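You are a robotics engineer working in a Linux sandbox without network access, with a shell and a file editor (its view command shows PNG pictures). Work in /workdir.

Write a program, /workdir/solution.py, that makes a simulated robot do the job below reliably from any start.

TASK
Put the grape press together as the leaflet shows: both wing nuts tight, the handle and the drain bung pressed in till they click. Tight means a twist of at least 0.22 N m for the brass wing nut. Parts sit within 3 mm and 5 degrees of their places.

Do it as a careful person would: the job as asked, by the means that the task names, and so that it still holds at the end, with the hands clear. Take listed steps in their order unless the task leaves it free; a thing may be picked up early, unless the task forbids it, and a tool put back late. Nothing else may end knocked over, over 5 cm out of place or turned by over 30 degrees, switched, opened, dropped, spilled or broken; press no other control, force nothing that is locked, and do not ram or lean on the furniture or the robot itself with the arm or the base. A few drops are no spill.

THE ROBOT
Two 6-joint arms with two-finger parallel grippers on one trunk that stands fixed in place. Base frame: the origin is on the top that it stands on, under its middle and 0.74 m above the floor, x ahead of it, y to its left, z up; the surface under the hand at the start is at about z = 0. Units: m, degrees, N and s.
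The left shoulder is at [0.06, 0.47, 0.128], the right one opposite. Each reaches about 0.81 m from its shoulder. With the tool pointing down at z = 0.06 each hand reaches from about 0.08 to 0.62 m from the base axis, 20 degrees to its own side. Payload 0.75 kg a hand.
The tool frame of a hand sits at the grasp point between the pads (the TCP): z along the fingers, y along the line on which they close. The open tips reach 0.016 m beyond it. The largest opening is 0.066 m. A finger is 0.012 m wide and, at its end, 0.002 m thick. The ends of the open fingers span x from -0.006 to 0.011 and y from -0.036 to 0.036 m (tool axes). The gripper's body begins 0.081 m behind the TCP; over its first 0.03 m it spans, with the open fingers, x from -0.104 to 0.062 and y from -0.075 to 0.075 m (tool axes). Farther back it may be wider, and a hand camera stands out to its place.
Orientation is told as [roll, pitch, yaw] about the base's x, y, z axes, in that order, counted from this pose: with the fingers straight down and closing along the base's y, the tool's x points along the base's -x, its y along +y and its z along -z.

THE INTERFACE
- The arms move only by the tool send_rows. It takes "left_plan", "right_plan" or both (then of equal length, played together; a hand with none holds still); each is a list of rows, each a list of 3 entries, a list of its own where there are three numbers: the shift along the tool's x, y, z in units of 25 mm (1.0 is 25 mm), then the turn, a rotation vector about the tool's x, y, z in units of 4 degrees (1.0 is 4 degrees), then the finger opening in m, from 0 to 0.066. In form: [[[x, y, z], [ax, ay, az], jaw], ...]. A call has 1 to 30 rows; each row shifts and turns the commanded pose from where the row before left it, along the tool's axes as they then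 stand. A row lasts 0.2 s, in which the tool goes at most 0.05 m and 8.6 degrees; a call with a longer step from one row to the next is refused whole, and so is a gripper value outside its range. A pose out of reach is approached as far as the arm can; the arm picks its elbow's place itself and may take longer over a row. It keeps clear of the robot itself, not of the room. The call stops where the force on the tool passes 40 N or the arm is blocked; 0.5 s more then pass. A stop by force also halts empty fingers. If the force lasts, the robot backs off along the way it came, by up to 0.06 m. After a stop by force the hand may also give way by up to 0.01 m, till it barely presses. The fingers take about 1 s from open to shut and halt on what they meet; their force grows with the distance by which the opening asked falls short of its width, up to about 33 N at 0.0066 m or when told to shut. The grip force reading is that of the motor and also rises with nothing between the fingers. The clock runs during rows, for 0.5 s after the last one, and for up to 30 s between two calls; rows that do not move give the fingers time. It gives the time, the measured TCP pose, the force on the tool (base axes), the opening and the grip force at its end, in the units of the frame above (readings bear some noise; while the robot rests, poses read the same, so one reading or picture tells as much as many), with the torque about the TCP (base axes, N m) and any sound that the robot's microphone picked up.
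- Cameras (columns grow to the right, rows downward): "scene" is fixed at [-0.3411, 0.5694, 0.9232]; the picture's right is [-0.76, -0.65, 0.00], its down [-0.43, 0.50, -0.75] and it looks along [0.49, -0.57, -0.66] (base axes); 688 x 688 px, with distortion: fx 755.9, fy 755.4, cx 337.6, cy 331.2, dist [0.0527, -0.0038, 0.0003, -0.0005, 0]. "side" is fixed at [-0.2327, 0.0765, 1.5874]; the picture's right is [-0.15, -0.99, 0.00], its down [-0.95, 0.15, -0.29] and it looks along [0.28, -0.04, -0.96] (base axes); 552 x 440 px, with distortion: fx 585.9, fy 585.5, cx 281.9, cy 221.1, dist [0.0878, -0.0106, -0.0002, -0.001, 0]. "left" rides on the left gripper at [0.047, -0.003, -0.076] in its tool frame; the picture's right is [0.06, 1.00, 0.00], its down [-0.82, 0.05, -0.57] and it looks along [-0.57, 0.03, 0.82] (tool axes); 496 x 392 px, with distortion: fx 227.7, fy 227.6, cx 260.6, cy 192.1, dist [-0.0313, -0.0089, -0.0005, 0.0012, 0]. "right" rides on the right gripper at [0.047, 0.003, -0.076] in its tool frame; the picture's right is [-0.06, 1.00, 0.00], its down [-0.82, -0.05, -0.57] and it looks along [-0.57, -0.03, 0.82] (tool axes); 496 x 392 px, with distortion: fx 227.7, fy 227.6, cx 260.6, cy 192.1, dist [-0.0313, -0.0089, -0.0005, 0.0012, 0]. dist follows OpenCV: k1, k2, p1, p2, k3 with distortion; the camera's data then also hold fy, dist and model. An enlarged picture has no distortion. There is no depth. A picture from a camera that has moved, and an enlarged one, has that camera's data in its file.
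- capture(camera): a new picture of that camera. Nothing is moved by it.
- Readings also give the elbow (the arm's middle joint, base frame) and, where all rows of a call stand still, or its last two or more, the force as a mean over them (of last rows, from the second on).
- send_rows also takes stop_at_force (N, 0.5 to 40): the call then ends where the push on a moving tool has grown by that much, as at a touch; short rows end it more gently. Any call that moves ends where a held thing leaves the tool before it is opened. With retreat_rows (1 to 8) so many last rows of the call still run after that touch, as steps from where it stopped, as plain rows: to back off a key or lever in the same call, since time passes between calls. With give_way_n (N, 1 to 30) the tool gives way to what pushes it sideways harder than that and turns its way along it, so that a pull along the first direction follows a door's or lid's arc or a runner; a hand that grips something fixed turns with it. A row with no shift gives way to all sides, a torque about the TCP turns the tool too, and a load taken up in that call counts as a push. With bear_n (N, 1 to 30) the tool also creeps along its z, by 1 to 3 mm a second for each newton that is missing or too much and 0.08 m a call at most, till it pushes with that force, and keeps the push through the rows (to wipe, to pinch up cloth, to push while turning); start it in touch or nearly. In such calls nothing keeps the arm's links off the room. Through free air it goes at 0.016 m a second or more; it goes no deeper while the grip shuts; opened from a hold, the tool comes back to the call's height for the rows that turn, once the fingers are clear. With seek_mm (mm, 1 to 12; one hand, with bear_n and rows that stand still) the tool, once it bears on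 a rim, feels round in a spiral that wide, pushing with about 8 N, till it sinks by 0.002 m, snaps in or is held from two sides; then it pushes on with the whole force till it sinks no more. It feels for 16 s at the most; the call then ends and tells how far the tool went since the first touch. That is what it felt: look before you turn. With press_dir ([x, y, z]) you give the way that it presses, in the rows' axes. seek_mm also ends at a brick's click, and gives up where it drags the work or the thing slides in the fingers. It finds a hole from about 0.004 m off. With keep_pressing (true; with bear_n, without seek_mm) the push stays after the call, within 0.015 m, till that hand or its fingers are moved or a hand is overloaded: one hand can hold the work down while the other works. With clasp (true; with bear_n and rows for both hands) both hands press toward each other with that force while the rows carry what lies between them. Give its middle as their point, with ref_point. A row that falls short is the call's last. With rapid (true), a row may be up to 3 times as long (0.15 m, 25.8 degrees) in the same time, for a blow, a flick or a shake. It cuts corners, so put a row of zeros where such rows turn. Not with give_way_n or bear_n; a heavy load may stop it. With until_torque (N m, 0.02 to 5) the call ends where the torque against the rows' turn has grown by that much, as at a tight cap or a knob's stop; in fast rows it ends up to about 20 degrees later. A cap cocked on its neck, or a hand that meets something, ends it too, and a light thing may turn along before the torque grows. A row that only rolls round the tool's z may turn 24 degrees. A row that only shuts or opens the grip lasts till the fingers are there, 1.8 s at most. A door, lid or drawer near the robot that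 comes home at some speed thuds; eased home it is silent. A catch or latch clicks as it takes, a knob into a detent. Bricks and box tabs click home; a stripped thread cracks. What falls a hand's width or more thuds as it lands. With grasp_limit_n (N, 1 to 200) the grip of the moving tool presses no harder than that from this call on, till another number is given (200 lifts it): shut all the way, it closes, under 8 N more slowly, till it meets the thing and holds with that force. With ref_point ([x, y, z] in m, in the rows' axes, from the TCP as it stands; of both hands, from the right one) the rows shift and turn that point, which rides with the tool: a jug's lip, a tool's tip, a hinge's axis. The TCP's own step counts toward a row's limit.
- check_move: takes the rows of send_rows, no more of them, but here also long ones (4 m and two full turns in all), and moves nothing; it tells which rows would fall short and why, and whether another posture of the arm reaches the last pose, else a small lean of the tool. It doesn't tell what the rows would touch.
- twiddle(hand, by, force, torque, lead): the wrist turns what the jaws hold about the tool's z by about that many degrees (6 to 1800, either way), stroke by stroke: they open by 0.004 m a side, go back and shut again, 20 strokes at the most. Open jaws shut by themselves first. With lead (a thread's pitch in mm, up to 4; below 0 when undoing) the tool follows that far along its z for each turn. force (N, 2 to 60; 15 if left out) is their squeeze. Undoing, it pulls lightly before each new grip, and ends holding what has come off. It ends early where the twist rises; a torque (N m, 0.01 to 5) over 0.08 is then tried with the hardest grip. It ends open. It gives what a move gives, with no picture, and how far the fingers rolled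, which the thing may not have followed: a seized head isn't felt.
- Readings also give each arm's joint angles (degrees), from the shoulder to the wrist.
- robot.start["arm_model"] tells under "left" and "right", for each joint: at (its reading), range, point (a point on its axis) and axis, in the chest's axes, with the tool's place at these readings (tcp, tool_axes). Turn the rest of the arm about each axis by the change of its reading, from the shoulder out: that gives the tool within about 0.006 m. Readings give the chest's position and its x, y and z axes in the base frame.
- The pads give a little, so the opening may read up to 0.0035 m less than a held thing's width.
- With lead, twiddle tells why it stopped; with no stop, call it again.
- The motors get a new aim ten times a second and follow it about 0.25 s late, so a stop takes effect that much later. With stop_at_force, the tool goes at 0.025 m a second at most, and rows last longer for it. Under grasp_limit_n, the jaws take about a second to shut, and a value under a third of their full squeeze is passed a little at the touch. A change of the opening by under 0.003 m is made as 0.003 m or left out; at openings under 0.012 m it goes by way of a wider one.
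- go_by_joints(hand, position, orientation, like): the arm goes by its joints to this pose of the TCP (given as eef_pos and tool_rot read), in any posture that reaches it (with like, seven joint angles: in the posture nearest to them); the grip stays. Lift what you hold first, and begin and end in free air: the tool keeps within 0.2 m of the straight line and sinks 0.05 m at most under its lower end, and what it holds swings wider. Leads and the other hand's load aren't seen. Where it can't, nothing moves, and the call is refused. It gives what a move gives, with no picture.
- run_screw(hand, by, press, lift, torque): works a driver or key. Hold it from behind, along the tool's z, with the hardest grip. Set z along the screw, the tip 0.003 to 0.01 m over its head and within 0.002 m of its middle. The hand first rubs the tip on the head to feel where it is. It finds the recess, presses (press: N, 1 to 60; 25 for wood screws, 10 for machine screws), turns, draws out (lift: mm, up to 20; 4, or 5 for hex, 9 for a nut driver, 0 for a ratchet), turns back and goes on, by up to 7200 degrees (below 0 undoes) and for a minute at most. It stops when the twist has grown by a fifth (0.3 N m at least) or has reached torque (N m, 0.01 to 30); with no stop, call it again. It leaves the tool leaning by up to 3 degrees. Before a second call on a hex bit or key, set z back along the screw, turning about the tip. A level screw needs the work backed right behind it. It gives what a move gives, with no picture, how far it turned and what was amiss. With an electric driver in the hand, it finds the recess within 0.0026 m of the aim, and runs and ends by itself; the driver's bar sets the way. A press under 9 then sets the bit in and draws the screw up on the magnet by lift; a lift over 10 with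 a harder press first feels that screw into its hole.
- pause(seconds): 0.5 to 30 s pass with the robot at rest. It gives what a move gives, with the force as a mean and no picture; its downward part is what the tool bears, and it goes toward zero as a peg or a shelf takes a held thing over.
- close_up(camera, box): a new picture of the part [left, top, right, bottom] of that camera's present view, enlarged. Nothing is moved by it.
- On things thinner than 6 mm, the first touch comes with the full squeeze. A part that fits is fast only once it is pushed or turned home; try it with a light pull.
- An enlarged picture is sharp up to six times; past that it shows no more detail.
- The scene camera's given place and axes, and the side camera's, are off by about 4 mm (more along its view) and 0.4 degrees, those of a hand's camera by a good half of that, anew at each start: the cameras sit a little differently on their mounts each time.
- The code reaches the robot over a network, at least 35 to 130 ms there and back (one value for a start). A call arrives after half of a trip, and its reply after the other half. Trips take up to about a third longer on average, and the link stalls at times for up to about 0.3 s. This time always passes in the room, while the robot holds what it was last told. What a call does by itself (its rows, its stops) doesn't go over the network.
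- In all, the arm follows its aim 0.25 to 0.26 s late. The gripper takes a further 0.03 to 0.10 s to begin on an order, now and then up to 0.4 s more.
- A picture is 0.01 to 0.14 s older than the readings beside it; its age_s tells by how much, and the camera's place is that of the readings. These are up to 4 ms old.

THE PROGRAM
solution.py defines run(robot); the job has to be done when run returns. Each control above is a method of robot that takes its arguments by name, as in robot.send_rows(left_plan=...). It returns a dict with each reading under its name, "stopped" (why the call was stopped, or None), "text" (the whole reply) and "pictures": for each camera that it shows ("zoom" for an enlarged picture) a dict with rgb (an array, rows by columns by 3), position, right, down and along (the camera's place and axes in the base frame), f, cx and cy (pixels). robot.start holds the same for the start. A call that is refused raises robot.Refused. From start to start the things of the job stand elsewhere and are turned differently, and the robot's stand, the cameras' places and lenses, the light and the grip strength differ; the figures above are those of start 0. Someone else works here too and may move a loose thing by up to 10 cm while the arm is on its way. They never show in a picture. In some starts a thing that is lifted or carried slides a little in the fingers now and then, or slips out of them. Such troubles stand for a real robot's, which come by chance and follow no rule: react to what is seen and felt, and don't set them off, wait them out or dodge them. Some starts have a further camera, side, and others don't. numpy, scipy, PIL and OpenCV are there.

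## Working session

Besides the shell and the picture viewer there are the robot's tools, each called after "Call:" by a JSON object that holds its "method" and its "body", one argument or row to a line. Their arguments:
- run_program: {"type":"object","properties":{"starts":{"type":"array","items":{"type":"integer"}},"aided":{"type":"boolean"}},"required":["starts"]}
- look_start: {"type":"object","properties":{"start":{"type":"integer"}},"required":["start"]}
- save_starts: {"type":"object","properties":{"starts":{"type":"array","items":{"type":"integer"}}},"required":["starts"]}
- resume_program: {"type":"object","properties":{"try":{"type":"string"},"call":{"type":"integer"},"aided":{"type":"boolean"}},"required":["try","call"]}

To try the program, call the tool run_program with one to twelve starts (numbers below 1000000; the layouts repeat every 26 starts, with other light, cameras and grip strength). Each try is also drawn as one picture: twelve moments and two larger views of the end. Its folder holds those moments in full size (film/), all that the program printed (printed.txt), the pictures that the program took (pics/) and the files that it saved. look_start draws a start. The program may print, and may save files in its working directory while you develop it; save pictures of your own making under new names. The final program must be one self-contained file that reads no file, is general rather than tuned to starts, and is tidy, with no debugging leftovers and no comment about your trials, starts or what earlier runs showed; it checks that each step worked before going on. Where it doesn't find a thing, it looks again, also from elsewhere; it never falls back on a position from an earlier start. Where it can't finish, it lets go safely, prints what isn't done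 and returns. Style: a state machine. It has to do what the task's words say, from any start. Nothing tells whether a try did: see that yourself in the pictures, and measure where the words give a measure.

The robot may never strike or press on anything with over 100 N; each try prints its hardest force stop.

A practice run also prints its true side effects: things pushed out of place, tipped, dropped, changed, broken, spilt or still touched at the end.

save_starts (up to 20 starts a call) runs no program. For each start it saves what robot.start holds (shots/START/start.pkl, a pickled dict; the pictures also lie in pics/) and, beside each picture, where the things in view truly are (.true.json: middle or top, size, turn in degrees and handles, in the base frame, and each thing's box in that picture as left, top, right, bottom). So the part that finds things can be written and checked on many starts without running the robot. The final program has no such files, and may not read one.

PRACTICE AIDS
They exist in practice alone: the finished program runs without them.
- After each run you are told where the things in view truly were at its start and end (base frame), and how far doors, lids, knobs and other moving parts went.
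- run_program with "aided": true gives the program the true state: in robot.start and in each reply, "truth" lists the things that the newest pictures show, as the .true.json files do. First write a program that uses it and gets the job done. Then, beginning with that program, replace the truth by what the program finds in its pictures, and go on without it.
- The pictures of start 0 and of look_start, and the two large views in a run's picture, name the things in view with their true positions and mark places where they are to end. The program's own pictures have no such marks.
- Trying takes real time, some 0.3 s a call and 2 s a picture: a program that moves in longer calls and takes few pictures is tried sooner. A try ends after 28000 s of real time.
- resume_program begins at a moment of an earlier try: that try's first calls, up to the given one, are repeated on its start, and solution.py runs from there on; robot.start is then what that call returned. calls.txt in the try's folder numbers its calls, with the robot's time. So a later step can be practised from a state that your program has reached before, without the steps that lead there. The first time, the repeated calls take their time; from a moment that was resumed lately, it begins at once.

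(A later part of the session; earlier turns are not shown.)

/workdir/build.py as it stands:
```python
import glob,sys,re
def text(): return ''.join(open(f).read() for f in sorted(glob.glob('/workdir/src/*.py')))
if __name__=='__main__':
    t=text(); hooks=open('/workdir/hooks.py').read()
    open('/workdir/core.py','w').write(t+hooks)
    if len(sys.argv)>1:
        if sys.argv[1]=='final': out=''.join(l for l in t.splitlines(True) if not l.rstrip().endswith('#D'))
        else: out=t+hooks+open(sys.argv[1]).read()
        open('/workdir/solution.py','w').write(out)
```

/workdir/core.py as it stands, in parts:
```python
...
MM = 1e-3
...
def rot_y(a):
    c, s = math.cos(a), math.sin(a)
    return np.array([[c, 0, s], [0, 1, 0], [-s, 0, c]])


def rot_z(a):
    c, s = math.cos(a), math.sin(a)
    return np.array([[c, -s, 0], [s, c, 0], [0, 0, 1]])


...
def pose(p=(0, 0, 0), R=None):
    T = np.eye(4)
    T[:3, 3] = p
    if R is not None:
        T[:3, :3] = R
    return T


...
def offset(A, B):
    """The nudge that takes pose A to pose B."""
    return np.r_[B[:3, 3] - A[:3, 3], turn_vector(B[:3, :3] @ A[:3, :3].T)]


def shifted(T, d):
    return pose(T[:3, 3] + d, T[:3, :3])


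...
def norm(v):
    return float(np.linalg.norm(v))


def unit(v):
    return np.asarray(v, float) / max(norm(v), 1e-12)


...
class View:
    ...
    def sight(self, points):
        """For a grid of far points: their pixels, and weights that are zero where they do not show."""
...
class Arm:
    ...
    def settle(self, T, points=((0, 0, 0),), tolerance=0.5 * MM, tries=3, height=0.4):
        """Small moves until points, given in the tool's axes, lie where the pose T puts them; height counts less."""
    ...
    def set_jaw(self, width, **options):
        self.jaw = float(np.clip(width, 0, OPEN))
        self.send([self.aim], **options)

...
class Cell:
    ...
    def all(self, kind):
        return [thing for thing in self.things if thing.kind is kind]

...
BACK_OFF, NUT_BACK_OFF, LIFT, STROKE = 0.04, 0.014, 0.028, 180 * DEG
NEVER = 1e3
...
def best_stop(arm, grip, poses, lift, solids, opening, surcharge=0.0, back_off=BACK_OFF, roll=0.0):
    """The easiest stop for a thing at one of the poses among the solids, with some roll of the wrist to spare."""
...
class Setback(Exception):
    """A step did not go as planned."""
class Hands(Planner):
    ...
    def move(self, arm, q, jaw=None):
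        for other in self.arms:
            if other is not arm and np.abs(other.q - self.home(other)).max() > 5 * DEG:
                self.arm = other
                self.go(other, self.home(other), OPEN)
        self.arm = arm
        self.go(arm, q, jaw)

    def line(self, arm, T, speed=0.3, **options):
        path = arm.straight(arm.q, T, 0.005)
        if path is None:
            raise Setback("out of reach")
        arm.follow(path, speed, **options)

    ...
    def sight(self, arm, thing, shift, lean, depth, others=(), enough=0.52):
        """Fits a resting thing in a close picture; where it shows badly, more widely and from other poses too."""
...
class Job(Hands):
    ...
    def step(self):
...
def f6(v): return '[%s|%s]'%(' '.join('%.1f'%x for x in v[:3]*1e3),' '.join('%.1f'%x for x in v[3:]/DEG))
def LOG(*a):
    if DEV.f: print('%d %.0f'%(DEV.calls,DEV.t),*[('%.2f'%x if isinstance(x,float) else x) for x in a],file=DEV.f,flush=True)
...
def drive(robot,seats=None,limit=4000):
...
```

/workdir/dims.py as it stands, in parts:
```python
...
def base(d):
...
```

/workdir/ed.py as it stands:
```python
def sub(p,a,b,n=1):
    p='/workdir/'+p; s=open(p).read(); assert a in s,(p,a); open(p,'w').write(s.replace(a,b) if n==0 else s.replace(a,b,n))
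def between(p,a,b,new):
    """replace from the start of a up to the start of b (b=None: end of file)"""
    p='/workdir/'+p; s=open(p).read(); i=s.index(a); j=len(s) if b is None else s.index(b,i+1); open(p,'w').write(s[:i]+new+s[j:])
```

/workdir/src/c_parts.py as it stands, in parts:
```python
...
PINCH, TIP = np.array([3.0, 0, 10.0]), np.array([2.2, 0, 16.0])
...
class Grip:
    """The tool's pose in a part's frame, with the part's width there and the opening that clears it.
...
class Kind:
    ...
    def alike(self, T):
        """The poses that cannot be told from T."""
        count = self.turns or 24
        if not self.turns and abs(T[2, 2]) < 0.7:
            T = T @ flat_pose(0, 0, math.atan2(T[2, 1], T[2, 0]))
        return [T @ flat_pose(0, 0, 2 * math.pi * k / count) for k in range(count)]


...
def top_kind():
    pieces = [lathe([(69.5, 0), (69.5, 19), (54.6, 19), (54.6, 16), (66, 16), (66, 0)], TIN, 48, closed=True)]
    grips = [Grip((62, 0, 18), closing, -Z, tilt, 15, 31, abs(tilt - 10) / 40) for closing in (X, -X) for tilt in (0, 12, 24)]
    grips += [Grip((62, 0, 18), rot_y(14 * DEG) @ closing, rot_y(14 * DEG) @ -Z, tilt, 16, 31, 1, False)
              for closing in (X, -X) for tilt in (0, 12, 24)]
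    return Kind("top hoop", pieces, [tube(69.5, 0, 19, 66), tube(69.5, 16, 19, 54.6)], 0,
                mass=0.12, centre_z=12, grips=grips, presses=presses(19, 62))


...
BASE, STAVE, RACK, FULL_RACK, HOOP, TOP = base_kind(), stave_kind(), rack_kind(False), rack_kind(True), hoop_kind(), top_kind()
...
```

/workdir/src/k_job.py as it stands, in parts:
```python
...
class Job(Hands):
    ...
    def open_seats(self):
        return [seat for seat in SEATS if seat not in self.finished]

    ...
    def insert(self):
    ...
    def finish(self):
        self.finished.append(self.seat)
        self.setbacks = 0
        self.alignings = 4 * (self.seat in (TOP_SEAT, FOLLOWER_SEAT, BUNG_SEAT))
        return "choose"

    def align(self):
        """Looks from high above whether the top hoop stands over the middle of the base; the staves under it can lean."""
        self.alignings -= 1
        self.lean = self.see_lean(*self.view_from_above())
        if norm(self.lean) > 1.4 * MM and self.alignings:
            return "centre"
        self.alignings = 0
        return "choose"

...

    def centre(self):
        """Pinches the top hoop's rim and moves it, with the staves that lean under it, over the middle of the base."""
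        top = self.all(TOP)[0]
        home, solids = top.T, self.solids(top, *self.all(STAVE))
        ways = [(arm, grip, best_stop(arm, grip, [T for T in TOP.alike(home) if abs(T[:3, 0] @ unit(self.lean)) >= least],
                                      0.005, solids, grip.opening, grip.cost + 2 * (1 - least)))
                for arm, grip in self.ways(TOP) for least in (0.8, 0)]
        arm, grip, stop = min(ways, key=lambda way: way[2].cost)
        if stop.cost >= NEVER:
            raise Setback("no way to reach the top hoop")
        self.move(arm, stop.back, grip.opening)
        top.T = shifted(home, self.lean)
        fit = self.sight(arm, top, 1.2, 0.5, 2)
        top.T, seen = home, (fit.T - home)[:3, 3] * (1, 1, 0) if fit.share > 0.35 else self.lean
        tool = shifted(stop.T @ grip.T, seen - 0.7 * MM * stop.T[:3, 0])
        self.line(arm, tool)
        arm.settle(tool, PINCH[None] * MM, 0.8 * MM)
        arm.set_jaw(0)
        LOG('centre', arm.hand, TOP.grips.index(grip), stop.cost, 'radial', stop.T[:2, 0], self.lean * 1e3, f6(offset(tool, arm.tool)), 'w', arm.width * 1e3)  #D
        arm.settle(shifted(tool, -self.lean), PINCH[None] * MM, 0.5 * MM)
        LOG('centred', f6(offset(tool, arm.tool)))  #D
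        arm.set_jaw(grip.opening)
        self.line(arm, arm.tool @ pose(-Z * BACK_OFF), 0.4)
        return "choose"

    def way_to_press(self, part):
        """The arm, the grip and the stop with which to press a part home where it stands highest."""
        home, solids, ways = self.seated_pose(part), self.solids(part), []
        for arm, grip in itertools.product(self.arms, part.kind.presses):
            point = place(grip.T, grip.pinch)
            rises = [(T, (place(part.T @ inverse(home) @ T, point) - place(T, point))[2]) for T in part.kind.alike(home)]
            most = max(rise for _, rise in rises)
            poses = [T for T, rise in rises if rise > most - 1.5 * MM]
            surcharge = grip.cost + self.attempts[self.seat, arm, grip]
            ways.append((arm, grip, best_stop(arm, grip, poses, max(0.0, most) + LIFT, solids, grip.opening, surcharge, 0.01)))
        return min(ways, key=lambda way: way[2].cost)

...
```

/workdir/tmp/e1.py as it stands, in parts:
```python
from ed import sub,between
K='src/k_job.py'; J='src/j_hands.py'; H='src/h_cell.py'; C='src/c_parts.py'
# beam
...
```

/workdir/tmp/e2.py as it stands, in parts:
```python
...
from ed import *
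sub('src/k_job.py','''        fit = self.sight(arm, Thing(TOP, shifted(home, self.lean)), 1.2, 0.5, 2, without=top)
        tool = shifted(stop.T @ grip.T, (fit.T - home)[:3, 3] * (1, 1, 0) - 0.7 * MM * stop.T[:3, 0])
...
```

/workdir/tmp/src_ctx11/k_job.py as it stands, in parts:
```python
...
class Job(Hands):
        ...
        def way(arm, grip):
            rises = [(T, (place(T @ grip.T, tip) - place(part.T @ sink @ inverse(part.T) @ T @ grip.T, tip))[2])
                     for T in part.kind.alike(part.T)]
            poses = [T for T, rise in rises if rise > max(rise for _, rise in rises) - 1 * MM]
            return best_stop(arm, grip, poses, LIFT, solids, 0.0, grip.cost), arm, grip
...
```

```bash
cd /workdir; for s in 260 261 264 271; do echo "== $s"; grep -E " (lean|centre|centred|EXP|END) |EXP|== (top|follower|bung|drain)" runs/057_start$s/log.txt | cut -c1-170; done
```

```text
== 260
375 735 == top hoop right grip 3 1.59 [ 0.43 -0.23 -0.  ] [ 0.3  -0.1   0.12]
401 784 lean right [ 0.62 -2.9  -1.23] 0.68 474
405 798 centre right 1 0.45 radial [-0.49  0.87] [ 0.62 -2.9  -0.  ] [-1.1 0.4 0.6|0.2 0.2 0.1] w 14.70
408 803 centred [0.3 3.9 0.9|0.2 0.1 -0.1]
412 812 lean right [ 1.32 -0.97 -1.17] 0.68 452
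416 827 centre right 1 0.45 radial [-0.49  0.87] [ 1.32 -0.97 -0.  ] [0.5 -0.1 -0.6|-0.3 0.2 -0.3] w 15.10
419 831 centred [-0.2 0.4 -0.5|-0.0 -0.1 -0.3]
423 840 lean right [ 0.93 -0.85 -1.47] 0.67 431
423 840 == follower right grip 2 0.20 [ 0.44 -0.54 -0.  ] [ 0.3  -0.1   0.03]
451 894 lean right [ 0.48  0.49 -1.67] 0.66 424
775 1533 == bung right grip 5 2.87 [ 0.32 -0.38  0.01] [ 0.19 -0.1   0.01]
830 1630 lean right [ 1.33  0.29 -0.88] 0.57 354
832 1639 END 20 cpu 133.64
832 1639 EXP views
834 1645 lean right [ 1.28  0.54 -1.29] 0.57 352
836 1648 lean right [ 1.21  0.04 -0.32] 0.58 386
836 1648 EXP displace
844 1670 centre right 6 1.40 radial [ 0.96 -0.27] [2.33 0.91 0.  ] [-0.4 -0.2 -0.2|0.0 0.2 0.1] w 14.90
847 1674 centred [-1.3 -1.4 1.0|0.0 -0.1 -0.1]
854 1690 lean right [ 0.26  1.8  -1.19] 0.57 350
860 1708 centre right 6 3.00 radial [ 0.96 -0.27] [ 0.26  1.8  -0.  ] [-0.2 0.5 0.3|0.1 0.0 -0.2] w 15.10
862 1711 centred [-0.5 -2.1 0.5|0.1 -0.1 -0.1]
868 1727 lean right [ 0.1   0.78 -0.83] 0.57 353
== 261
369 705 == top hoop right grip 4 1.77 [ 0.42 -0.28 -0.  ] [0.3  0.   0.12]
395 759 lean left [-0.51 -0.43 -1.66] 0.70 468
395 759 == follower right grip 3 1.28 [ 0.24 -0.55  0.  ] [0.3  0.   0.03]
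426 826 lean left [-0.47  0.87 -1.23] 0.70 504
757 1442 == bung right grip 0 0.74 [ 0.45 -0.41  0.01] [0.19 0.   0.01]
854 1605 lean left [-0.02  1.27  0.36] 0.61 419
857 1615 END 20 cpu 134.55
857 1615 EXP views
860 1623 lean left [-0.07  1.32  0.11] 0.61 425
862 1625 lean left [-0.05  1.25 -0.28] 0.63 403
867 1641 lean right [ 0.07  0.73 -0.99] 0.63 312
869 1643 lean right [-0.21  0.2  -0.3 ] 0.57 339
869 1643 EXP displace
875 1662 centre left 6 1.40 radial [-0.86  0.52] [ 1.96 -1.55  0.  ] [-0.4 -0.1 1.5|-0.4 0.0 -0.2] w 14.80
878 1666 centred [-1.6 0.9 1.5|-0.3 0.1 0.0]
884 1680 lean left [0.08 3.28 0.17] 0.61 423
891 1702 centre right 11 2.91 radial [-0.52 -0.86] [0.08 3.28 0.  ] [-0.6 -0.4 -1.2|-0.3 0.1 0.0] w 16.00
894 1706 centred [-0.6 -3.3 -0.9|-0.1 0.3 0.1]
902 1726 lean left [-1.49  1.84 -0.02] 0.61 437
908 1742 centre left 6 1.40 radial [-0.86  0.52] [-1.49  1.84 -0.  ] [-0.5 -0.9 1.5|-0.2 -0.2 -0.0] w 14.40
911 1746 centred [0.7 -2.3 1.5|-0.3 -0.0 0.0]
917 1761 lean left [2.44 3.74 0.23] 0.62 416
921 1772 centre left 11 1.40 radial [-0.88 -0.48] [2.44 3.74 0.  ] [-0.7 -0.1 -0.9|0.0 0.1 0.2] w 16.00
924 1777 centred [-3.2 -3.8 -0.3|-0.1 0.2 -0.0]
928 1786 lean left [-0.66  3.48 -0.08] 0.61 429
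== 264
385 724 == top hoop right grip 4 1.75 [ 0.4  -0.19 -0.  ] [ 0.3  -0.    0.12]
412 776 lean left [ 1.36  0.75 -0.91] 0.69 415
419 795 centre left 1 0.45 radial [0.86 0.5 ] [ 1.36  0.75 -0.  ] [-1.0 0.2 0.2|0.0 0.2 -0.2] w 14.90
420 796 centred [-1.2 -1.0 0.3|-0.1 -0.0 -0.1]
424 805 lean left [-0.43  1.21 -0.64] 0.67 419
424 805 == follower right grip 3 1.19 [ 0.32 -0.4   0.  ] [ 0.3  -0.    0.03]
453 862 lean right [ 0.06  1.51 -1.04] 0.66 433
459 879 centre left 1 0.45 radial [-0.5   0.86] [ 0.06  1.51 -0.  ] [0.1 0.6 1.5|-0.2 -0.1 -0.1] w 14.00
462 883 centred [0.3 -1.0 1.6|-0.0 -0.1 0.1]
468 898 lean right [ 1.23  0.48 -1.1 ] 0.65 432
809 1543 == bung right grip 1 0.39 [ 0.12 -0.18  0.01] [ 0.19 -0.    0.01]
863 1648 lean right [ 1.11 -0.08 -0.83] 0.64 360
866 1657 END 20 cpu 140.41
866 1657 EXP views
869 1664 lean left [ 1.05  0.49 -0.91] 0.66 324
871 1667 lean left [ 0.93  0.48 -0.45] 0.64 376
875 1682 lean right [ 0.61  0.32 -1.2 ] 0.60 398
877 1685 lean right [ 0.61 -0.65  0.08] 0.61 423
877 1685 EXP displace
884 1704 centre left 6 1.40 radial [-0.87  0.5 ] [-2.41  0.66  0.  ] [-0.3 0.7 -0.5|0.2 0.1 0.3] w 15.30
887 1709 centred [1.5 -0.8 0.2|-0.0 0.1 0.2]
894 1726 lean right [ 3.7  -2.78 -0.79] 0.65 372
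900 1744 centre left 6 1.40 radial [-0.87  0.5 ] [ 3.7  -2.78 -0.  ] [-1.6 0.9 -0.4|0.3 0.2 -0.0] w 15.50
901 1745 centred [-4.0 3.1 0.3|0.1 -0.1 0.1]
908 1763 lean right [ 1.04 -1.85 -0.71] 0.64 369
914 1782 centre left 6 1.40 radial [-0.87  0.5 ] [ 1.04 -1.85 -0.  ] [-0.7 0.1 -0.9|0.2 -0.0 0.0] w 15.90
916 1784 centred [-1.1 1.6 -0.0|-0.0 0.1 -0.1]
923 1802 lean right [ 1.7  -1.4  -1.04] 0.64 359
930 1822 centre left 6 1.40 radial [-0.87  0.5 ] [ 1.7 -1.4 -0. ] [-0.2 -0.3 0.3|-0.2 -0.1 0.0] w 15.60
933 1826 centred [-1.1 -0.1 0.6|-0.1 0.0 -0.1]
940 1844 lean right [ 2.56 -2.79 -1.11] 0.63 361
== 271
372 726 == top hoop right grip 0 1.66 [ 0.44 -0.18  0.  ] [0.29 0.   0.12]
398 782 lean left [-1.58 -0.53 -1.98] 0.59 462
404 800 centre left 1 0.45 radial [0.86 0.51] [-1.58 -0.53 -0.  ] [-0.6 -0.4 0.2|-0.2 0.2 0.2] w 15.00
407 804 centred [0.4 0.2 0.6|-0.0 0.2 0.1]
411 813 lean left [-0.77  1.87 -1.79] 0.59 469
419 831 centre left 1 0.45 radial [-0.51  0.86] [-0.77  1.87 -0.  ] [0.2 -0.6 1.0|-0.1 -0.2 -0.3] w 14.20
422 835 centred [0.3 -2.7 1.2|-0.2 -0.1 -0.1]
428 850 lean right [ 2.33  1.59 -0.99] 0.72 441
434 871 centre left 1 0.45 radial [0.86 0.51] [ 2.33  1.59 -0.  ] [-1.6 -0.9 0.3|-0.3 0.2 0.3] w 15.00
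437 875 centred [-2.4 -2.5 1.0|-0.3 -0.1 0.2]
441 884 lean left [ 0.39  0.21 -1.58] 0.58 460
441 884 == follower right grip 3 1.20 [ 0.5  -0.36  0.  ] [0.29 0.   0.03]
475 955 lean left [-0.41 -1.18 -0.98] 0.60 458
829 1661 == bung right grip 1 4.07 [ 0.24 -0.07  0.01] [0.19 0.   0.01]
922 1850 lean left [-0.04 -0.18 -0.79] 0.51 382
925 1860 END 20 cpu 176.43
925 1860 EXP views
928 1868 lean left [-0.05 -0.11 -0.76] 0.51 379
930 1871 lean left [-0.01  0.9  -0.91] 0.53 326
933 1884 lean right [ 0.21  0.21 -0.62] 0.62 344
935 1887 lean right [0.3  0.18 0.41] 0.62 389
935 1887 EXP displace
942 1907 centre left 6 1.40 radial [-0.87  0.49] [ 2.38 -0.77  0.  ] [-0.4 0.6 -0.2|0.2 0.1 -0.1] w 15.30
944 1910 centred [-2.5 0.8 0.7|-0.0 0.1 -0.1]
951 1927 lean right [ 0.54  2.24 -0.44] 0.70 341
956 1942 centre right 11 1.40 radial [-0.7  -0.71] [ 0.54  2.24 -0.  ] [-0.6 0.1 -0.3|-0.1 0.1 0.1] w 15.50
959 1946 centred [-0.9 -2.8 -0.1|-0.2 0.2 0.0]
966 1966 lean left [ 1.55 -0.8  -0.95] 0.51 382
973 1983 centre left 6 1.40 radial [-0.87  0.49] [ 1.55 -0.8  -0.  ] [-0.8 -0.3 -0.3|-0.1 0.0 0.0] w 15.30
976 1987 centred [-2.1 0.8 -0.1|-0.0 0.0 -0.1]
983 2005 lean right [ 2.42  1.18 -0.23] 0.72 335
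992 2027 centre left 9 1.40 radial [-1.   -0.01] [ 2.42  1.18 -0.  ] [-1.9 -1.9 1.4|-0.3 -0.0 -0.2] w 14.70
995 2031 centred [-3.0 -2.0 1.3|-0.2 -0.2 -0.3]
1000 2040 lean left [ 2.5   3.07 -1.34] 0.54 414
```

```bash
cd /workdir; cat > tmp/e3.py <<'E'
import sys; sys.path.insert(0,'/workdir')
from ed import *
between('src/k_job.py','    def centre(self):','    def way_to_press','''    def centre(self):
        """Brings the fingers together on the top hoop's rim where that should be; a squeeze would swing the hoop aside."""
        top = self.all(TOP)[0]
        home, solids = top.T, self.solids(top, *self.all(STAVE))
        ways = [(arm, grip, best_stop(arm, grip, [T for T in TOP.alike(home) if abs(T[:3, 0] @ unit(self.lean)) > least],
                                      0.005, solids, grip.opening, grip.cost + 6 * (1 - least)))
                for arm, grip in self.ways(TOP) for least in (0.94, 0.8, 0.45)]
        arm, grip, stop = min(ways, key=lambda way: way[2].cost)
        if stop.cost >= NEVER:
            raise Setback("no way to reach the top hoop")
        self.move(arm, stop.back, grip.opening)
        top.T = shifted(home, self.lean)
        fit = self.sight(arm, top, 1.2, 0.5, 2)
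        top.T, error = home, (fit.T - top.T)[:3, 3] * (1, 1, 0) * (fit.share > 0.35)
        outward = stop.T[:3, 0]
        tool = shifted(stop.T @ grip.T, error + self.lean - outward * (outward @ self.lean + 0.5 * MM))
        self.line(arm, tool)
        arm.settle(tool, PINCH[None] * MM, 0.5 * MM)
        arm.set_jaw(grip.width + 1 * MM)
        LOG('centre', arm.hand, TOP.grips.index(grip), stop.cost, 'radial', stop.T[:2, 0], self.lean * 1e3, f6(offset(tool, arm.tool)), 'w', arm.width * 1e3, arm.reply[arm.hand + '_finger_force'], 'err', error * 1e3, fit.share)  #D
        arm.set_jaw(grip.opening)
        self.line(arm, arm.tool @ pose(-Z * BACK_OFF), 0.4)
        return "choose"

''')
sub('src/k_job.py','self.alignings = 4 * (','self.alignings = 6 * (')
sub('src/k_job.py','if norm(self.lean) > 1.4 * MM and self.alignings:','if norm(self.lean) > (1.5 if self.open_seats() else 2.0) * MM and self.alignings:')
sub('src/k_job.py','stands over the middle of the base; the staves under it can lean.','stands over the middle of the base; it has play on the staves.')
sub('src/c_parts.py','Grip((62, 0, 18), rot_y(14','Grip((62.7, 0, 18), rot_y(14')
E
python3 tmp/e3.py; grep -n "def between" -A8 ed.py; sed -n 330,360p src/k_job.py | cut -c1-60; for s in 260 261 264 266 267 269 271 273; do echo "== $s"; awk '/== beam/{f=1} /== (left|right|near|far|brass|steel|wing|T-h|hand)/{f=0} f' runs/057_start$s/log.txt | grep -E " (step|down|SETBACK|seated|sway) " | head -8 | cut -c1-120; done;  for s in 266 267 269 273; do echo "== $s"; grep -E " (lean|centre|EXP|END) |EXP" runs/057_start$s/log.txt | cut -c1-80; done
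```

```text
3:def between(p,a,b,new):
4-    """replace from the start of a up to the start of b (b=None: end of file)"""
5-    p='/workdir/'+p; s=open(p).read(); i=s.index(a); j=len(s) if b is None else s.index(b,i+1); open(p,'w').write(s[:i]+new+s[j:])
        return (fit.T - home)[:3, 3] * (1, 1, 0)

    def centre(self):
        """Brings the fingers together on the top hoop's rim
        top = self.all(TOP)[0]
        home, solids = top.T, self.solids(top, *self.all(STA
        ways = [(arm, grip, best_stop(arm, grip, [T for T in
                                      0.005, solids, grip.op
                for arm, grip in self.ways(TOP) for least in
        arm, grip, stop = min(ways, key=lambda way: way[2].c
        if stop.cost >= NEVER:
            raise Setback("no way to reach the top hoop")
        self.move(arm, stop.back, grip.opening)
        top.T = shifted(home, self.lean)
        fit = self.sight(arm, top, 1.2, 0.5, 2)
        top.T, error = home, (fit.T - top.T)[:3, 3] * (1, 1,
        outward = stop.T[:3, 0]
        tool = shifted(stop.T @ grip.T, error + self.lean - 
        self.line(arm, tool)
        arm.settle(tool, PINCH[None] * MM, 0.5 * MM)
        arm.set_jaw(grip.width + 1 * MM)
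        LOG('centre', arm.hand, TOP.grips.index(grip), stop.
        arm.set_jaw(grip.opening)
        self.line(arm, arm.tool @ pose(-Z * BACK_OFF), 0.4)
        return "choose"

    def way_to_press(self, part):
        """The arm, the grip and the stop with which to pres
        home, solids, ways = self.seated_pose(part), self.so
        for arm, grip in itertools.product(self.arms, part.k
            point = place(grip.T, grip.pinch)
== 260
487 982 sway [-0.4 -1.6 -7.5|-0.8 0.7 -0.1]
490 984 step -15.23 [1.1 -0.4 13.8|-0.1 -0.1 0.1]
493 989 down [0.5 0.0 -0.9|0.1 -0.1 0.2]
497 993 seated [1.6 0.2 -1.1|0.2 -0.4 0.2] high -0.54 False
== 261
447 870 step -10.89 [-0.7 -0.7 18.1|0.1 0.1 -0.1]
450 877 down [0.9 -0.4 -0.5|-0.2 -0.4 -0.1]
454 882 seated [0.1 -0.1 -0.2|-0.1 0.1 -0.1] high -0.05 False
461 901 SETBACK take left wing nut the fingers missed the wing nut ['grasp']
467 918 SETBACK take left wing nut the wing nut lies another way ['grasp']
482 950 down 5.59
== 264
492 958 sway [-1.9 1.7 -16.0|1.7 0.8 -0.1]
496 965 down [1.8 -0.3 0.1|0.0 -0.7 -0.2]
500 969 seated [0.7 -0.5 -1.1|-0.1 0.2 0.0] high -0.83 False
515 1003 down 6.65
== 266
478 939 sway [-0.4 -1.2 -6.5|-0.6 0.7 -0.1]
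481 941 step -13.51 [-0.2 -0.8 15.4|-0.1 0.1 0.1]
484 946 down [1.0 -1.2 -1.0|-0.1 -0.1 0.0]
488 950 seated [1.3 0.1 -1.3|0.6 -0.3 0.3] high -0.11 False
== 267
544 1066 step -3.35 [0.8 2.6 21.9|2.0 0.2 -0.2]
566 1094 step -7.76 [0.9 1.1 19.8|0.8 -0.6 -0.5]
568 1096 step -12.36 [0.8 0.8 16.1|0.3 -0.4 -0.4]
571 1101 down [1.9 1.2 1.4|0.5 -0.8 0.1]
575 1105 seated [0.7 -0.3 -1.5|-1.0 0.1 -0.2] high 0.46 False
== 269
676 1274 sway [0.2 2.4 -7.8|1.0 0.4 0.5]
679 1275 step -13.24 [0.9 0.8 15.7|0.1 -0.0 -0.0]
682 1280 down [1.3 0.7 -1.7|0.0 -0.1 0.1]
686 1284 seated [1.5 0.8 -1.7|-0.0 -0.3 0.1] high -1.54 False
697 1308 down 4.58
== 271
511 1047 down 2.95
529 1091 down 4.10
553 1138 step -11.07 [0.2 0.3 17.7|-0.2 -0.1 -0.1]
556 1143 down [1.5 -0.3 -0.9|0.1 -0.5 0.1]
560 1148 seated [-0.1 -0.4 -1.1|-0.1 0.5 0.2] high -0.79 False
571 1174 down 5.31
== 273
490 918 sway [-1.8 -0.4 -10.6|-1.0 0.8 -0.0]
493 920 step -13.62 [0.3 -0.7 15.0|-0.3 -0.1 -0.0]
496 925 down [1.7 0.7 -1.1|-0.1 -0.3 -0.1]
500 929 seated [0.4 1.6 -0.5|0.3 0.4 0.2] high 0.21 False
516 968 SETBACK put_down left wing nut stopped in row 9 (right hand): the held thing left the tool; ['bring', 'line', 'f
== 266
416 810 lean right [ 0.98 -0.81 -0.97] 0.68 447
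444 864 lean right [ 0.61 -0.16 -1.84] 0.69 437
891 1667 lean right [ 0.1  -0.12 -1.45] 0.59 350
893 1676 END 20 cpu 140.79
893 1676 EXP views
895 1679 lean right [ 0.34 -0.49 -0.62] 0.64 411
897 1682 lean right [ 0.18 -0.66 -0.31] 0.65 374
897 1682 EXP displace
904 1695 centre right 8 1.40 radial [-0.69  0.72] [ 0.83 -2.36  0.  ] [0.0 0.7 -
912 1710 lean right [ 2.15  2.39 -1.25] 0.63 390
920 1730 centre right 6 1.40 radial [0.97 0.24] [ 2.15  2.39 -0.  ] [0.5 0.2 1.1
929 1749 lean right [-1.62  0.   -1.43] 0.58 357
936 1767 centre right 6 1.40 radial [ 0.96 -0.28] [-1.62  0.   -0.  ] [0.4 -0.6 
943 1783 lean right [-1.31 -0.47 -1.31] 0.58 367
== 267
439 856 lean right [-1.44 -1.52 -1.91] 0.60 427
444 866 centre right 1 0.45 radial [-0.96 -0.29] [-1.44 -1.52 -0.  ] [0.5 0.0 0.
451 878 lean right [-0.4  -2.01 -1.9 ] 0.61 429
456 891 centre right 1 0.45 radial [-0.69 -0.73] [-0.4  -2.01 -0.  ] [0.1 -0.5 -
462 900 lean right [-2.13 -0.84 -2.21] 0.62 437
467 915 centre right 1 0.45 radial [-0.97  0.23] [-2.13 -0.84 -0.  ] [0.6 0.2 0.
474 927 lean right [-0.07 -0.45 -2.23] 0.61 416
503 982 lean right [-0.01 -0.57 -1.8 ] 0.61 417
920 1772 lean right [ 1.35  0.04 -1.31] 0.50 349
922 1780 END 20 cpu 137.12
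922 1780 EXP views
924 1787 lean right [ 1.33 -0.07 -1.57] 0.50 346
926 1789 lean right [ 0.29  0.16 -0.82] 0.56 311
926 1789 EXP displace
933 1805 centre right 11 1.40 radial [-0.69 -0.73] [0.31 2.48 0.  ] [-0.1 0.8 -0
941 1822 lean right [ 0.01  1.66 -1.46] 0.49 355
947 1836 centre right 8 2.82 radial [-0.52  0.85] [ 0.01  1.66 -0.  ] [0.8 0.4 0
955 1852 lean right [ 0.5  -0.84 -1.24] 0.50 357
== 269
574 1082 lean left [-0.41 -2.01 -1.57] 0.64 440
580 1099 centre left 1 0.45 radial [0.71 0.71] [-0.41 -2.01 -0.  ] [0.9 0.5 0.3|
587 1111 lean left [-0.19 -1.31 -1.71] 0.64 427
656 1234 lean left [ 0.14 -0.38 -1.53] 0.63 425
1120 2107 lean left [ 0.66 -0.08 -0.52] 0.52 349
1122 2115 END 20 cpu 157.40
1122 2115 EXP views
1124 2121 lean left [ 0.39 -0.64  0.75] 0.53 400
1126 2125 lean left [ 0.5   0.02 -0.68] 0.52 382
1126 2125 EXP displace
1132 2140 centre left 6 1.40 radial [0.97 0.26] [-2.35 -0.84  0.  ] [0.0 -0.4 -0
1138 2151 lean left [ 0.16 -0.11 -0.58] 0.52 348
== 273
430 799 lean right [ 1.18 -1.15 -0.8 ] 0.70 475
436 816 centre right 1 0.45 radial [-0.49  0.87] [ 1.18 -1.15 -0.  ] [0.2 0.3 1.
443 829 lean right [-1.18 -0.36 -0.78] 0.68 455
473 882 lean right [-0.7   0.03 -1.28] 0.69 462
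933 1711 lean right [-0.52 -0.42 -0.75] 0.57 381
935 1720 END 20 cpu 139.49
935 1720 EXP views
938 1727 lean left [-0.58  0.73 -0.12] 0.65 379
942 1742 lean right [-0.47 -0.42 -0.82] 0.58 364
944 1744 lean right [-0.15 -0.59 -0.26] 0.64 340
944 1744 EXP displace
951 1760 centre right 11 1.40 radial [-0.71 -0.7 ] [0.75 2.39 0.  ] [-0.7 0.5 -0
958 1774 lean right [-0.14  0.06 -0.59] 0.58 358
```

```bash
cd /workdir; cat > x_exp.py <<'E'

def run(robot):
    c=drive(robot)
    if c.open_seats(): return
    try:
        rs=np.random.RandomState(int(abs(c.base.T[0,3])*1e7)%99991)
        for k in range(2):
            LOG('EXP displace')
            c.lean=c.lean+rot_z(rs.uniform(0,6.28))@X*3.3*MM
            c.alignings=6; c.state='centre'
            while c.state not in('done','stop'): c.step()
        while c.state!='done': c.step()
    except Exception: LOG(traceback.format_exc())
E
python3 build.py x_exp.py
```

```text
(no output)
```

Call:
{"method": "run_program", "body": {
  "starts": [274,277,278,285,275,276,272]
}}

```text
start 274: the program ran to its end; ended at 1831 s after 981 calls; force stops 0; side effects: none; picture: runs/058_start274/film.png
truly, at the start (base frame, m): oak stave middle [0.125, 0.185, 0.066], turned -114.0 degrees; oak stave middle [0.172, 0.164, 0.066], turned -114.0 degrees; oak stave middle [0.106, 0.143, 0.066], turned -114.0 degrees; oak stave middle [0.153, 0.122, 0.066], turned -114.0 degrees; oak stave middle [0.087, 0.101, 0.066], turned -114.0 degrees; oak stave middle [0.134, 0.08, 0.066], turned -114.0 degrees; oak stave middle [0.21, -0.172, 0.066], turned -110.0 degrees; oak stave middle [0.259, -0.19, 0.066], turned -110.0 degrees; oak stave middle [0.194, -0.215, 0.066], turned -110.0 degrees; oak stave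 middle [0.243, -0.233, 0.066], turned -110.0 degrees; oak stave middle [0.178, -0.259, 0.066], turned -110.0 degrees; oak stave middle [0.227, -0.276, 0.066], turned -110.0 degrees; black eared hoop middle [0.395, 0.215, 0.008], turned -90.0 degrees; tinned top hoop middle [0.434, -0.188, 0.01], turned -1.0 degrees; press follower middle [0.407, -0.439, 0.042], turned 76.0 degrees; red press beam middle [0.355, 0.115, 0.044], turned -74.0 degrees
truly, at the end (base frame, m): oak stave middle [0.31, 0.056, 0.07], turned -105.0 degrees; oak stave middle [0.239, -0.015, 0.07], turned -165.0 degrees; oak stave middle [0.254, 0.041, 0.07], turned -45.0 degrees; oak stave middle [0.28, 0.056, 0.07], turned -75.0 degrees; oak stave middle [0.254, -0.041, 0.07], turned 45.0 degrees; oak stave middle [0.336, 0.041, 0.07], turned -135.0 degrees; oak stave middle [0.28, -0.056, 0.07], turned -105.0 degrees; oak stave middle [0.351, 0.015, 0.07], turned 15.0 degrees; oak stave middle [0.31, -0.056, 0.07], turned 105.0 degrees; oak stave middle [0.239, 0.015, 0.07], turned -16.0 degrees; oak stave middle [0.351, -0.015, 0.07], turned -15.0 degrees; oak stave middle [0.336, -0.041, 0.07], turned -45.0 degrees; black eared hoop middle [0.295, -0.001, 0.07], turned -90.0 degrees; tinned top hoop middle [0.295, 0.0, 0.121], turned -135.0 degrees; press follower middle [0.295, 0.0, 0.072], turned 151.0 degrees; red press beam middle [0.295, -0.001, 0.163], turned -90.0 degrees
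Setback in take: the top hoop is not where it was
END 20 t 1761

start 277: the program ran to its end; ended at 1739 s after 890 calls; force stops 0; side effects: none; picture: runs/058_start277/film.png
truly, at the start (base frame, m): oak stave middle [0.066, 0.24, 0.066], turned -52.0 degrees; oak stave middle [0.107, 0.272, 0.066], turned -52.0 degrees; oak stave middle [0.094, 0.203, 0.066], turned -52.0 degrees; oak stave middle [0.135, 0.235, 0.066], turned -52.0 degrees; oak stave middle [0.122, 0.167, 0.066], turned -52.0 degrees; oak stave middle [0.163, 0.199, 0.066], turned -52.0 degrees; oak stave middle [0.175, -0.175, 0.066], turned -104.0 degrees; oak stave middle [0.226, -0.188, 0.066], turned -104.0 degrees; oak stave middle [0.164, -0.22, 0.066], turned -104.0 degrees; oak stave middle [0.214, -0.233, 0.066], turned -104.0 degrees; oak stave middle [0.153, -0.265, 0.066], turned -104.0 degrees; oak stave middle [0.203, -0.277, 0.066], turned -104.0 degrees; black eared hoop middle [0.395, 0.215, 0.008], turned -90.0 degrees; tinned top hoop middle [0.429, -0.113, 0.01], turned 74.0 degrees; press follower middle [0.446, -0.29, 0.042], turned -164.0 degrees; red press beam middle [0.504, 0.381, 0.044], turned 93.0 degrees
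truly, at the end (base frame, m): oak stave middle [0.254, -0.041, 0.07], turned -135.0 degrees; oak stave middle [0.31, 0.056, 0.07], turned 75.0 degrees; oak stave middle [0.28, 0.056, 0.07], turned -75.0 degrees; oak stave middle [0.336, 0.041, 0.07], turned -135.0 degrees; oak stave middle [0.254, 0.041, 0.07], turned -45.0 degrees; oak stave middle [0.239, -0.015, 0.07], turned -165.0 degrees; oak stave middle [0.28, -0.056, 0.07], turned -105.0 degrees; oak stave middle [0.351, 0.015, 0.07], turned 15.0 degrees; oak stave middle [0.31, -0.056, 0.07], turned 104.0 degrees; oak stave middle [0.351, -0.015, 0.07], turned -15.0 degrees; oak stave middle [0.336, -0.041, 0.07], turned -45.0 degrees; oak stave middle [0.239, 0.015, 0.07], turned -15.0 degrees; black eared hoop middle [0.296, 0.0, 0.07], turned -90.0 degrees; tinned top hoop middle [0.295, 0.0, 0.121], turned 105.0 degrees; press follower middle [0.295, 0.001, 0.072], turned -90.0 degrees; red press beam middle [0.295, 0.001, 0.163], turned 90.0 degrees
Setback in insert: out of reach
Setback in insert: out of reach
Setback in insert: out of reach
END 20 t 1670

start 278: the program ran to its end; ended at 2270 s after 1164 calls; force stops 0; side effects: none; picture: runs/058_start278/film.png
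truly, at the start (base frame, m): oak stave middle [0.162, 0.201, 0.066], turned -122.0 degrees; oak stave middle [0.206, 0.174, 0.066], turned -122.0 degrees; oak stave middle [0.137, 0.162, 0.066], turned -122.0 degrees; oak stave middle [0.182, 0.135, 0.066], turned -122.0 degrees; oak stave middle [0.113, 0.123, 0.066], turned -122.0 degrees; oak stave middle [0.157, 0.096, 0.066], turned -122.0 degrees; oak stave middle [0.169, -0.096, 0.066], turned -83.0 degrees; oak stave middle [0.221, -0.09, 0.066], turned -83.0 degrees; oak stave middle [0.174, -0.142, 0.066], turned -83.0 degrees; oak stave middle [0.226, -0.136, 0.066], turned -83.0 degrees; oak stave middle [0.18, -0.187, 0.066], turned -83.0 degrees; oak stave middle [0.231, -0.181, 0.066], turned -83.0 degrees; black eared hoop middle [0.395, 0.215, 0.008], turned -90.0 degrees; tinned top hoop middle [0.391, -0.122, 0.01], turned -4.0 degrees; press follower middle [0.336, -0.327, 0.042], turned 100.0 degrees; red press beam middle [0.346, 0.139, 0.044], turned -97.0 degrees
truly, at the end (base frame, m): oak stave middle [0.336, 0.041, 0.07], turned -135.0 degrees; oak stave middle [0.239, -0.015, 0.07], turned -166.0 degrees; oak stave middle [0.28, 0.055, 0.07], turned -75.0 degrees; oak stave middle [0.31, 0.056, 0.07], turned -105.0 degrees; oak stave middle [0.254, 0.041, 0.07], turned -46.0 degrees; oak stave middle [0.254, -0.041, 0.07], turned -136.0 degrees; oak stave middle [0.351, 0.015, 0.07], turned 15.0 degrees; oak stave middle [0.28, -0.056, 0.07], turned -105.0 degrees; oak stave middle [0.335, -0.041, 0.07], turned -45.0 degrees; oak stave middle [0.31, -0.056, 0.07], turned 105.0 degrees; oak stave middle [0.24, 0.015, 0.07], turned -15.0 degrees; oak stave middle [0.351, -0.015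, 0.07], turned -15.0 degrees; black eared hoop middle [0.295, 0.0, 0.07], turned -90.0 degrees; tinned top hoop middle [0.296, -0.001, 0.121], turned -3.0 degrees; press follower middle [0.296, 0.001, 0.072], turned 175.0 degrees; red press beam middle [0.295, -0.001, 0.163], turned -90.0 degrees
END 20 t 1779

start 285: the program ran to its end; ended at 1689 s after 908 calls; force stops 0; side effects: none; picture: runs/058_start285/film.png
truly, at the start (base frame, m): oak stave middle [0.102, 0.165, 0.066], turned -82.0 degrees; oak stave middle [0.154, 0.172, 0.066], turned -82.0 degrees; oak stave middle [0.108, 0.12, 0.066], turned -82.0 degrees; oak stave middle [0.16, 0.127, 0.066], turned -82.0 degrees; oak stave middle [0.114, 0.074, 0.066], turned -82.0 degrees; oak stave middle [0.166, 0.081, 0.066], turned -82.0 degrees; oak stave middle [0.221, -0.231, 0.066], turned -86.0 degrees; oak stave middle [0.273, -0.228, 0.066], turned -86.0 degrees; oak stave middle [0.224, -0.277, 0.066], turned -86.0 degrees; oak stave middle [0.276, -0.274, 0.066], turned -86.0 degrees; oak stave middle [0.228, -0.323, 0.066], turned -86.0 degrees; oak stave middle [0.279, -0.32, 0.066], turned -86.0 degrees; black eared hoop middle [0.384, 0.191, 0.008], turned 93.0 degrees; tinned top hoop middle [0.414, -0.183, 0.01], turned 82.0 degrees; press follower middle [0.479, -0.408, 0.042], turned 137.0 degrees; red press beam middle [0.524, 0.305, 0.044], turned 36.0 degrees
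truly, at the end (base frame, m): oak stave middle [0.31, 0.056, 0.07], turned 75.0 degrees; oak stave middle [0.239, -0.015, 0.07], turned -165.0 degrees; oak stave middle [0.254, 0.041, 0.07], turned -45.0 degrees; oak stave middle [0.254, -0.041, 0.07], turned -135.0 degrees; oak stave middle [0.336, 0.041, 0.07], turned -135.0 degrees; oak stave middle [0.28, 0.056, 0.07], turned -75.0 degrees; oak stave middle [0.28, -0.056, 0.07], turned -105.0 degrees; oak stave middle [0.336, -0.041, 0.07], turned -45.0 degrees; oak stave middle [0.239, 0.015, 0.07], turned -15.0 degrees; oak stave middle [0.35, -0.015, 0.07], turned -15.0 degrees; oak stave middle [0.31, -0.056, 0.07], turned -75.0 degrees; oak stave middle [0.351, 0.015, 0.07], turned 15.0 degrees; black eared hoop middle [0.295, 0.0, 0.07], turned 90.0 degrees; tinned top hoop middle [0.295, 0.0, 0.121], turned -53.0 degrees; press follower middle [0.294, -0.001, 0.072], turned -149.0 degrees; red press beam middle [0.294, -0.001, 0.163], turned -90.0 degrees
Setback in insert: stopped in row 6 (left hand): the held thing left t
END 20 t 1610

start 275: the program ran to its end; ended at 2432 s after 1397 calls; force stops 0; side effects: none; picture: runs/058_start275/film.png
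truly, at the start (base frame, m): oak stave middle [0.18, 0.162, 0.066], turned -125.0 degrees; oak stave middle [0.222, 0.132, 0.066], turned -125.0 degrees; oak stave middle [0.153, 0.124, 0.066], turned -125.0 degrees; oak stave middle [0.196, 0.094, 0.066], turned -125.0 degrees; oak stave middle [0.127, 0.087, 0.066], turned -125.0 degrees; oak stave middle [0.169, 0.057, 0.066], turned -125.0 degrees; oak stave middle [0.227, -0.246, 0.066], turned -91.0 degrees; oak stave middle [0.279, -0.247, 0.066], turned -91.0 degrees; oak stave middle [0.226, -0.292, 0.066], turned -91.0 degrees; oak stave middle [0.278, -0.293, 0.066], turned -91.0 degrees; oak stave middle [0.225, -0.338, 0.066], turned -91.0 degrees; oak stave middle [0.277, -0.339, 0.066], turned -91.0 degrees; black eared hoop middle [0.407, 0.098, 0.008], turned 91.0 degrees; tinned top hoop middle [0.411, -0.225, 0.01], turned -102.0 degrees; press follower middle [0.503, -0.432, 0.042], turned 24.0 degrees; red press beam middle [0.431, 0.103, 0.044], turned 114.0 degrees
truly, at the end (base frame, m): oak stave middle [0.254, -0.009, 0.07], turned 135.0 degrees; oak stave middle [0.28, 0.005, 0.07], turned -75.0 degrees; oak stave middle [0.254, -0.091, 0.07], turned -136.0 degrees; oak stave middle [0.31, 0.006, 0.07], turned -104.0 degrees; oak stave middle [0.335, -0.01, 0.07], turned -135.0 degrees; oak stave middle [0.351, -0.035, 0.07], turned -165.0 degrees; oak stave middle [0.28, -0.106, 0.07], turned -105.0 degrees; oak stave middle [0.336, -0.091, 0.07], turned -45.0 degrees; oak stave middle [0.239, -0.065, 0.07], turned -165.0 degrees; oak stave middle [0.24, -0.035, 0.07], turned -15.0 degrees; oak stave middle [0.31, -0.106, 0.07], turned -75.0 degrees; oak stave middle [0.351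, -0.065, 0.07], turned -15.0 degrees; black eared hoop middle [0.294, -0.05, 0.07], turned 90.0 degrees; tinned top hoop middle [0.296, -0.052, 0.121], turned -151.0 degrees; press follower middle [0.296, -0.05, 0.072], turned 83.0 degrees; red press beam middle [0.295, -0.051, 0.163], turned -90.0 degrees
Setback in check: the bung is not where it was
Setback in press: the bung is not where it was
Setback in press: the bung is not where it was
END 20 t 2357

start 276: the program ran to its end; ended at 2353 s after 1200 calls; force stops 0; side effects: none; picture: runs/058_start276/film.png
truly, at the start (base frame, m): oak stave middle [0.179, 0.321, 0.066], turned -106.0 degrees; oak stave middle [0.229, 0.307, 0.066], turned -106.0 degrees; oak stave middle [0.166, 0.277, 0.066], turned -106.0 degrees; oak stave middle [0.216, 0.262, 0.066], turned -106.0 degrees; oak stave middle [0.153, 0.233, 0.066], turned -106.0 degrees; oak stave middle [0.203, 0.218, 0.066], turned -106.0 degrees; oak stave middle [0.246, -0.1, 0.066], turned -129.0 degrees; oak stave middle [0.286, -0.133, 0.066], turned -129.0 degrees; oak stave middle [0.217, -0.136, 0.066], turned -129.0 degrees; oak stave middle [0.257, -0.169, 0.066], turned -129.0 degrees; oak stave middle [0.188, -0.171, 0.066], turned -129.0 degrees; oak stave middle [0.228, -0.204, 0.066], turned -129.0 degrees; black eared hoop middle [0.402, 0.25, 0.008], turned 106.0 degrees; tinned top hoop middle [0.428, -0.059, 0.01], turned -94.0 degrees; press follower middle [0.429, -0.213, 0.042], turned -88.0 degrees; red press beam middle [0.475, 0.536, 0.044], turned -87.0 degrees
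truly, at the end (base frame, m): oak stave middle [0.31, 0.156, 0.07], turned -105.0 degrees; oak stave middle [0.336, 0.059, 0.07], turned 136.0 degrees; oak stave middle [0.31, 0.044, 0.07], turned -75.0 degrees; oak stave middle [0.336, 0.141, 0.07], turned -135.0 degrees; oak stave middle [0.351, 0.115, 0.07], turned 15.0 degrees; oak stave middle [0.254, 0.059, 0.07], turned -135.0 degrees; oak stave middle [0.28, 0.044, 0.07], turned -105.0 degrees; oak stave middle [0.239, 0.115, 0.07], turned -15.0 degrees; oak stave middle [0.28, 0.156, 0.07], turned -75.0 degrees; oak stave middle [0.239, 0.085, 0.07], turned 15.0 degrees; oak stave middle [0.254, 0.141, 0.07], turned -45.0 degrees; oak stave middle [0.351, 0.085, 0.07], turned -15.0 degrees; black eared hoop middle [0.295, 0.1, 0.07], turned 90.0 degrees; tinned top hoop middle [0.294, 0.101, 0.121], turned -67.0 degrees; press follower middle [0.295, 0.1, 0.072], turned 152.0 degrees; red press beam middle [0.294, 0.101, 0.163], turned -90.0 degrees
Setback in take: the hand does not get to the stave
Setback in insert: the stave 8 does not go in
Setback in take: the top hoop is not where it was
END 20 t 2227

start 272: the program ran to its end; ended at 1673 s after 861 calls; force stops 0; side effects: none; picture: runs/058_start272/film.png
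truly, at the start (base frame, m): oak stave middle [0.184, 0.194, 0.066], turned -102.0 degrees; oak stave middle [0.235, 0.183, 0.066], turned -102.0 degrees; oak stave middle [0.174, 0.149, 0.066], turned -102.0 degrees; oak stave middle [0.225, 0.138, 0.066], turned -102.0 degrees; oak stave middle [0.165, 0.104, 0.066], turned -102.0 degrees; oak stave middle [0.216, 0.093, 0.066], turned -102.0 degrees; oak stave middle [0.172, -0.209, 0.066], turned -85.0 degrees; oak stave middle [0.224, -0.204, 0.066], turned -85.0 degrees; oak stave middle [0.176, -0.255, 0.066], turned -85.0 degrees; oak stave middle [0.228, -0.25, 0.066], turned -85.0 degrees; oak stave middle [0.18, -0.301, 0.066], turned -85.0 degrees; oak stave middle [0.232, -0.296, 0.066], turned -85.0 degrees; black eared hoop middle [0.406, 0.079, 0.008], turned -91.0 degrees; tinned top hoop middle [0.403, -0.221, 0.01], turned -91.0 degrees; press follower middle [0.488, -0.379, 0.042], turned -109.0 degrees; red press beam middle [0.352, 0.099, 0.044], turned -84.0 degrees
truly, at the end (base frame, m): oak stave middle [0.239, -0.115, 0.07], turned -165.0 degrees; oak stave middle [0.239, -0.085, 0.07], turned 165.0 degrees; oak stave middle [0.28, -0.156, 0.07], turned 75.0 degrees; oak stave middle [0.28, -0.044, 0.07], turned -75.0 degrees; oak stave middle [0.254, -0.141, 0.07], turned -135.0 degrees; oak stave middle [0.31, -0.045, 0.07], turned -105.0 degrees; oak stave middle [0.336, -0.141, 0.07], turned -45.0 degrees; oak stave middle [0.254, -0.059, 0.07], turned -45.0 degrees; oak stave middle [0.351, -0.085, 0.07], turned 15.0 degrees; oak stave middle [0.335, -0.06, 0.07], turned 45.0 degrees; oak stave middle [0.31, -0.156, 0.07], turned -75.0 degrees; oak stave middle [0.351, -0.115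, 0.07], turned -15.0 degrees; black eared hoop middle [0.295, -0.101, 0.07], turned -90.0 degrees; tinned top hoop middle [0.295, -0.1, 0.121], turned 46.0 degrees; press follower middle [0.294, -0.099, 0.072], turned -108.0 degrees; red press beam middle [0.294, -0.101, 0.163], turned 90.0 degrees
Setback in take: the hand does not get to the stave
END 20 t 1619
```

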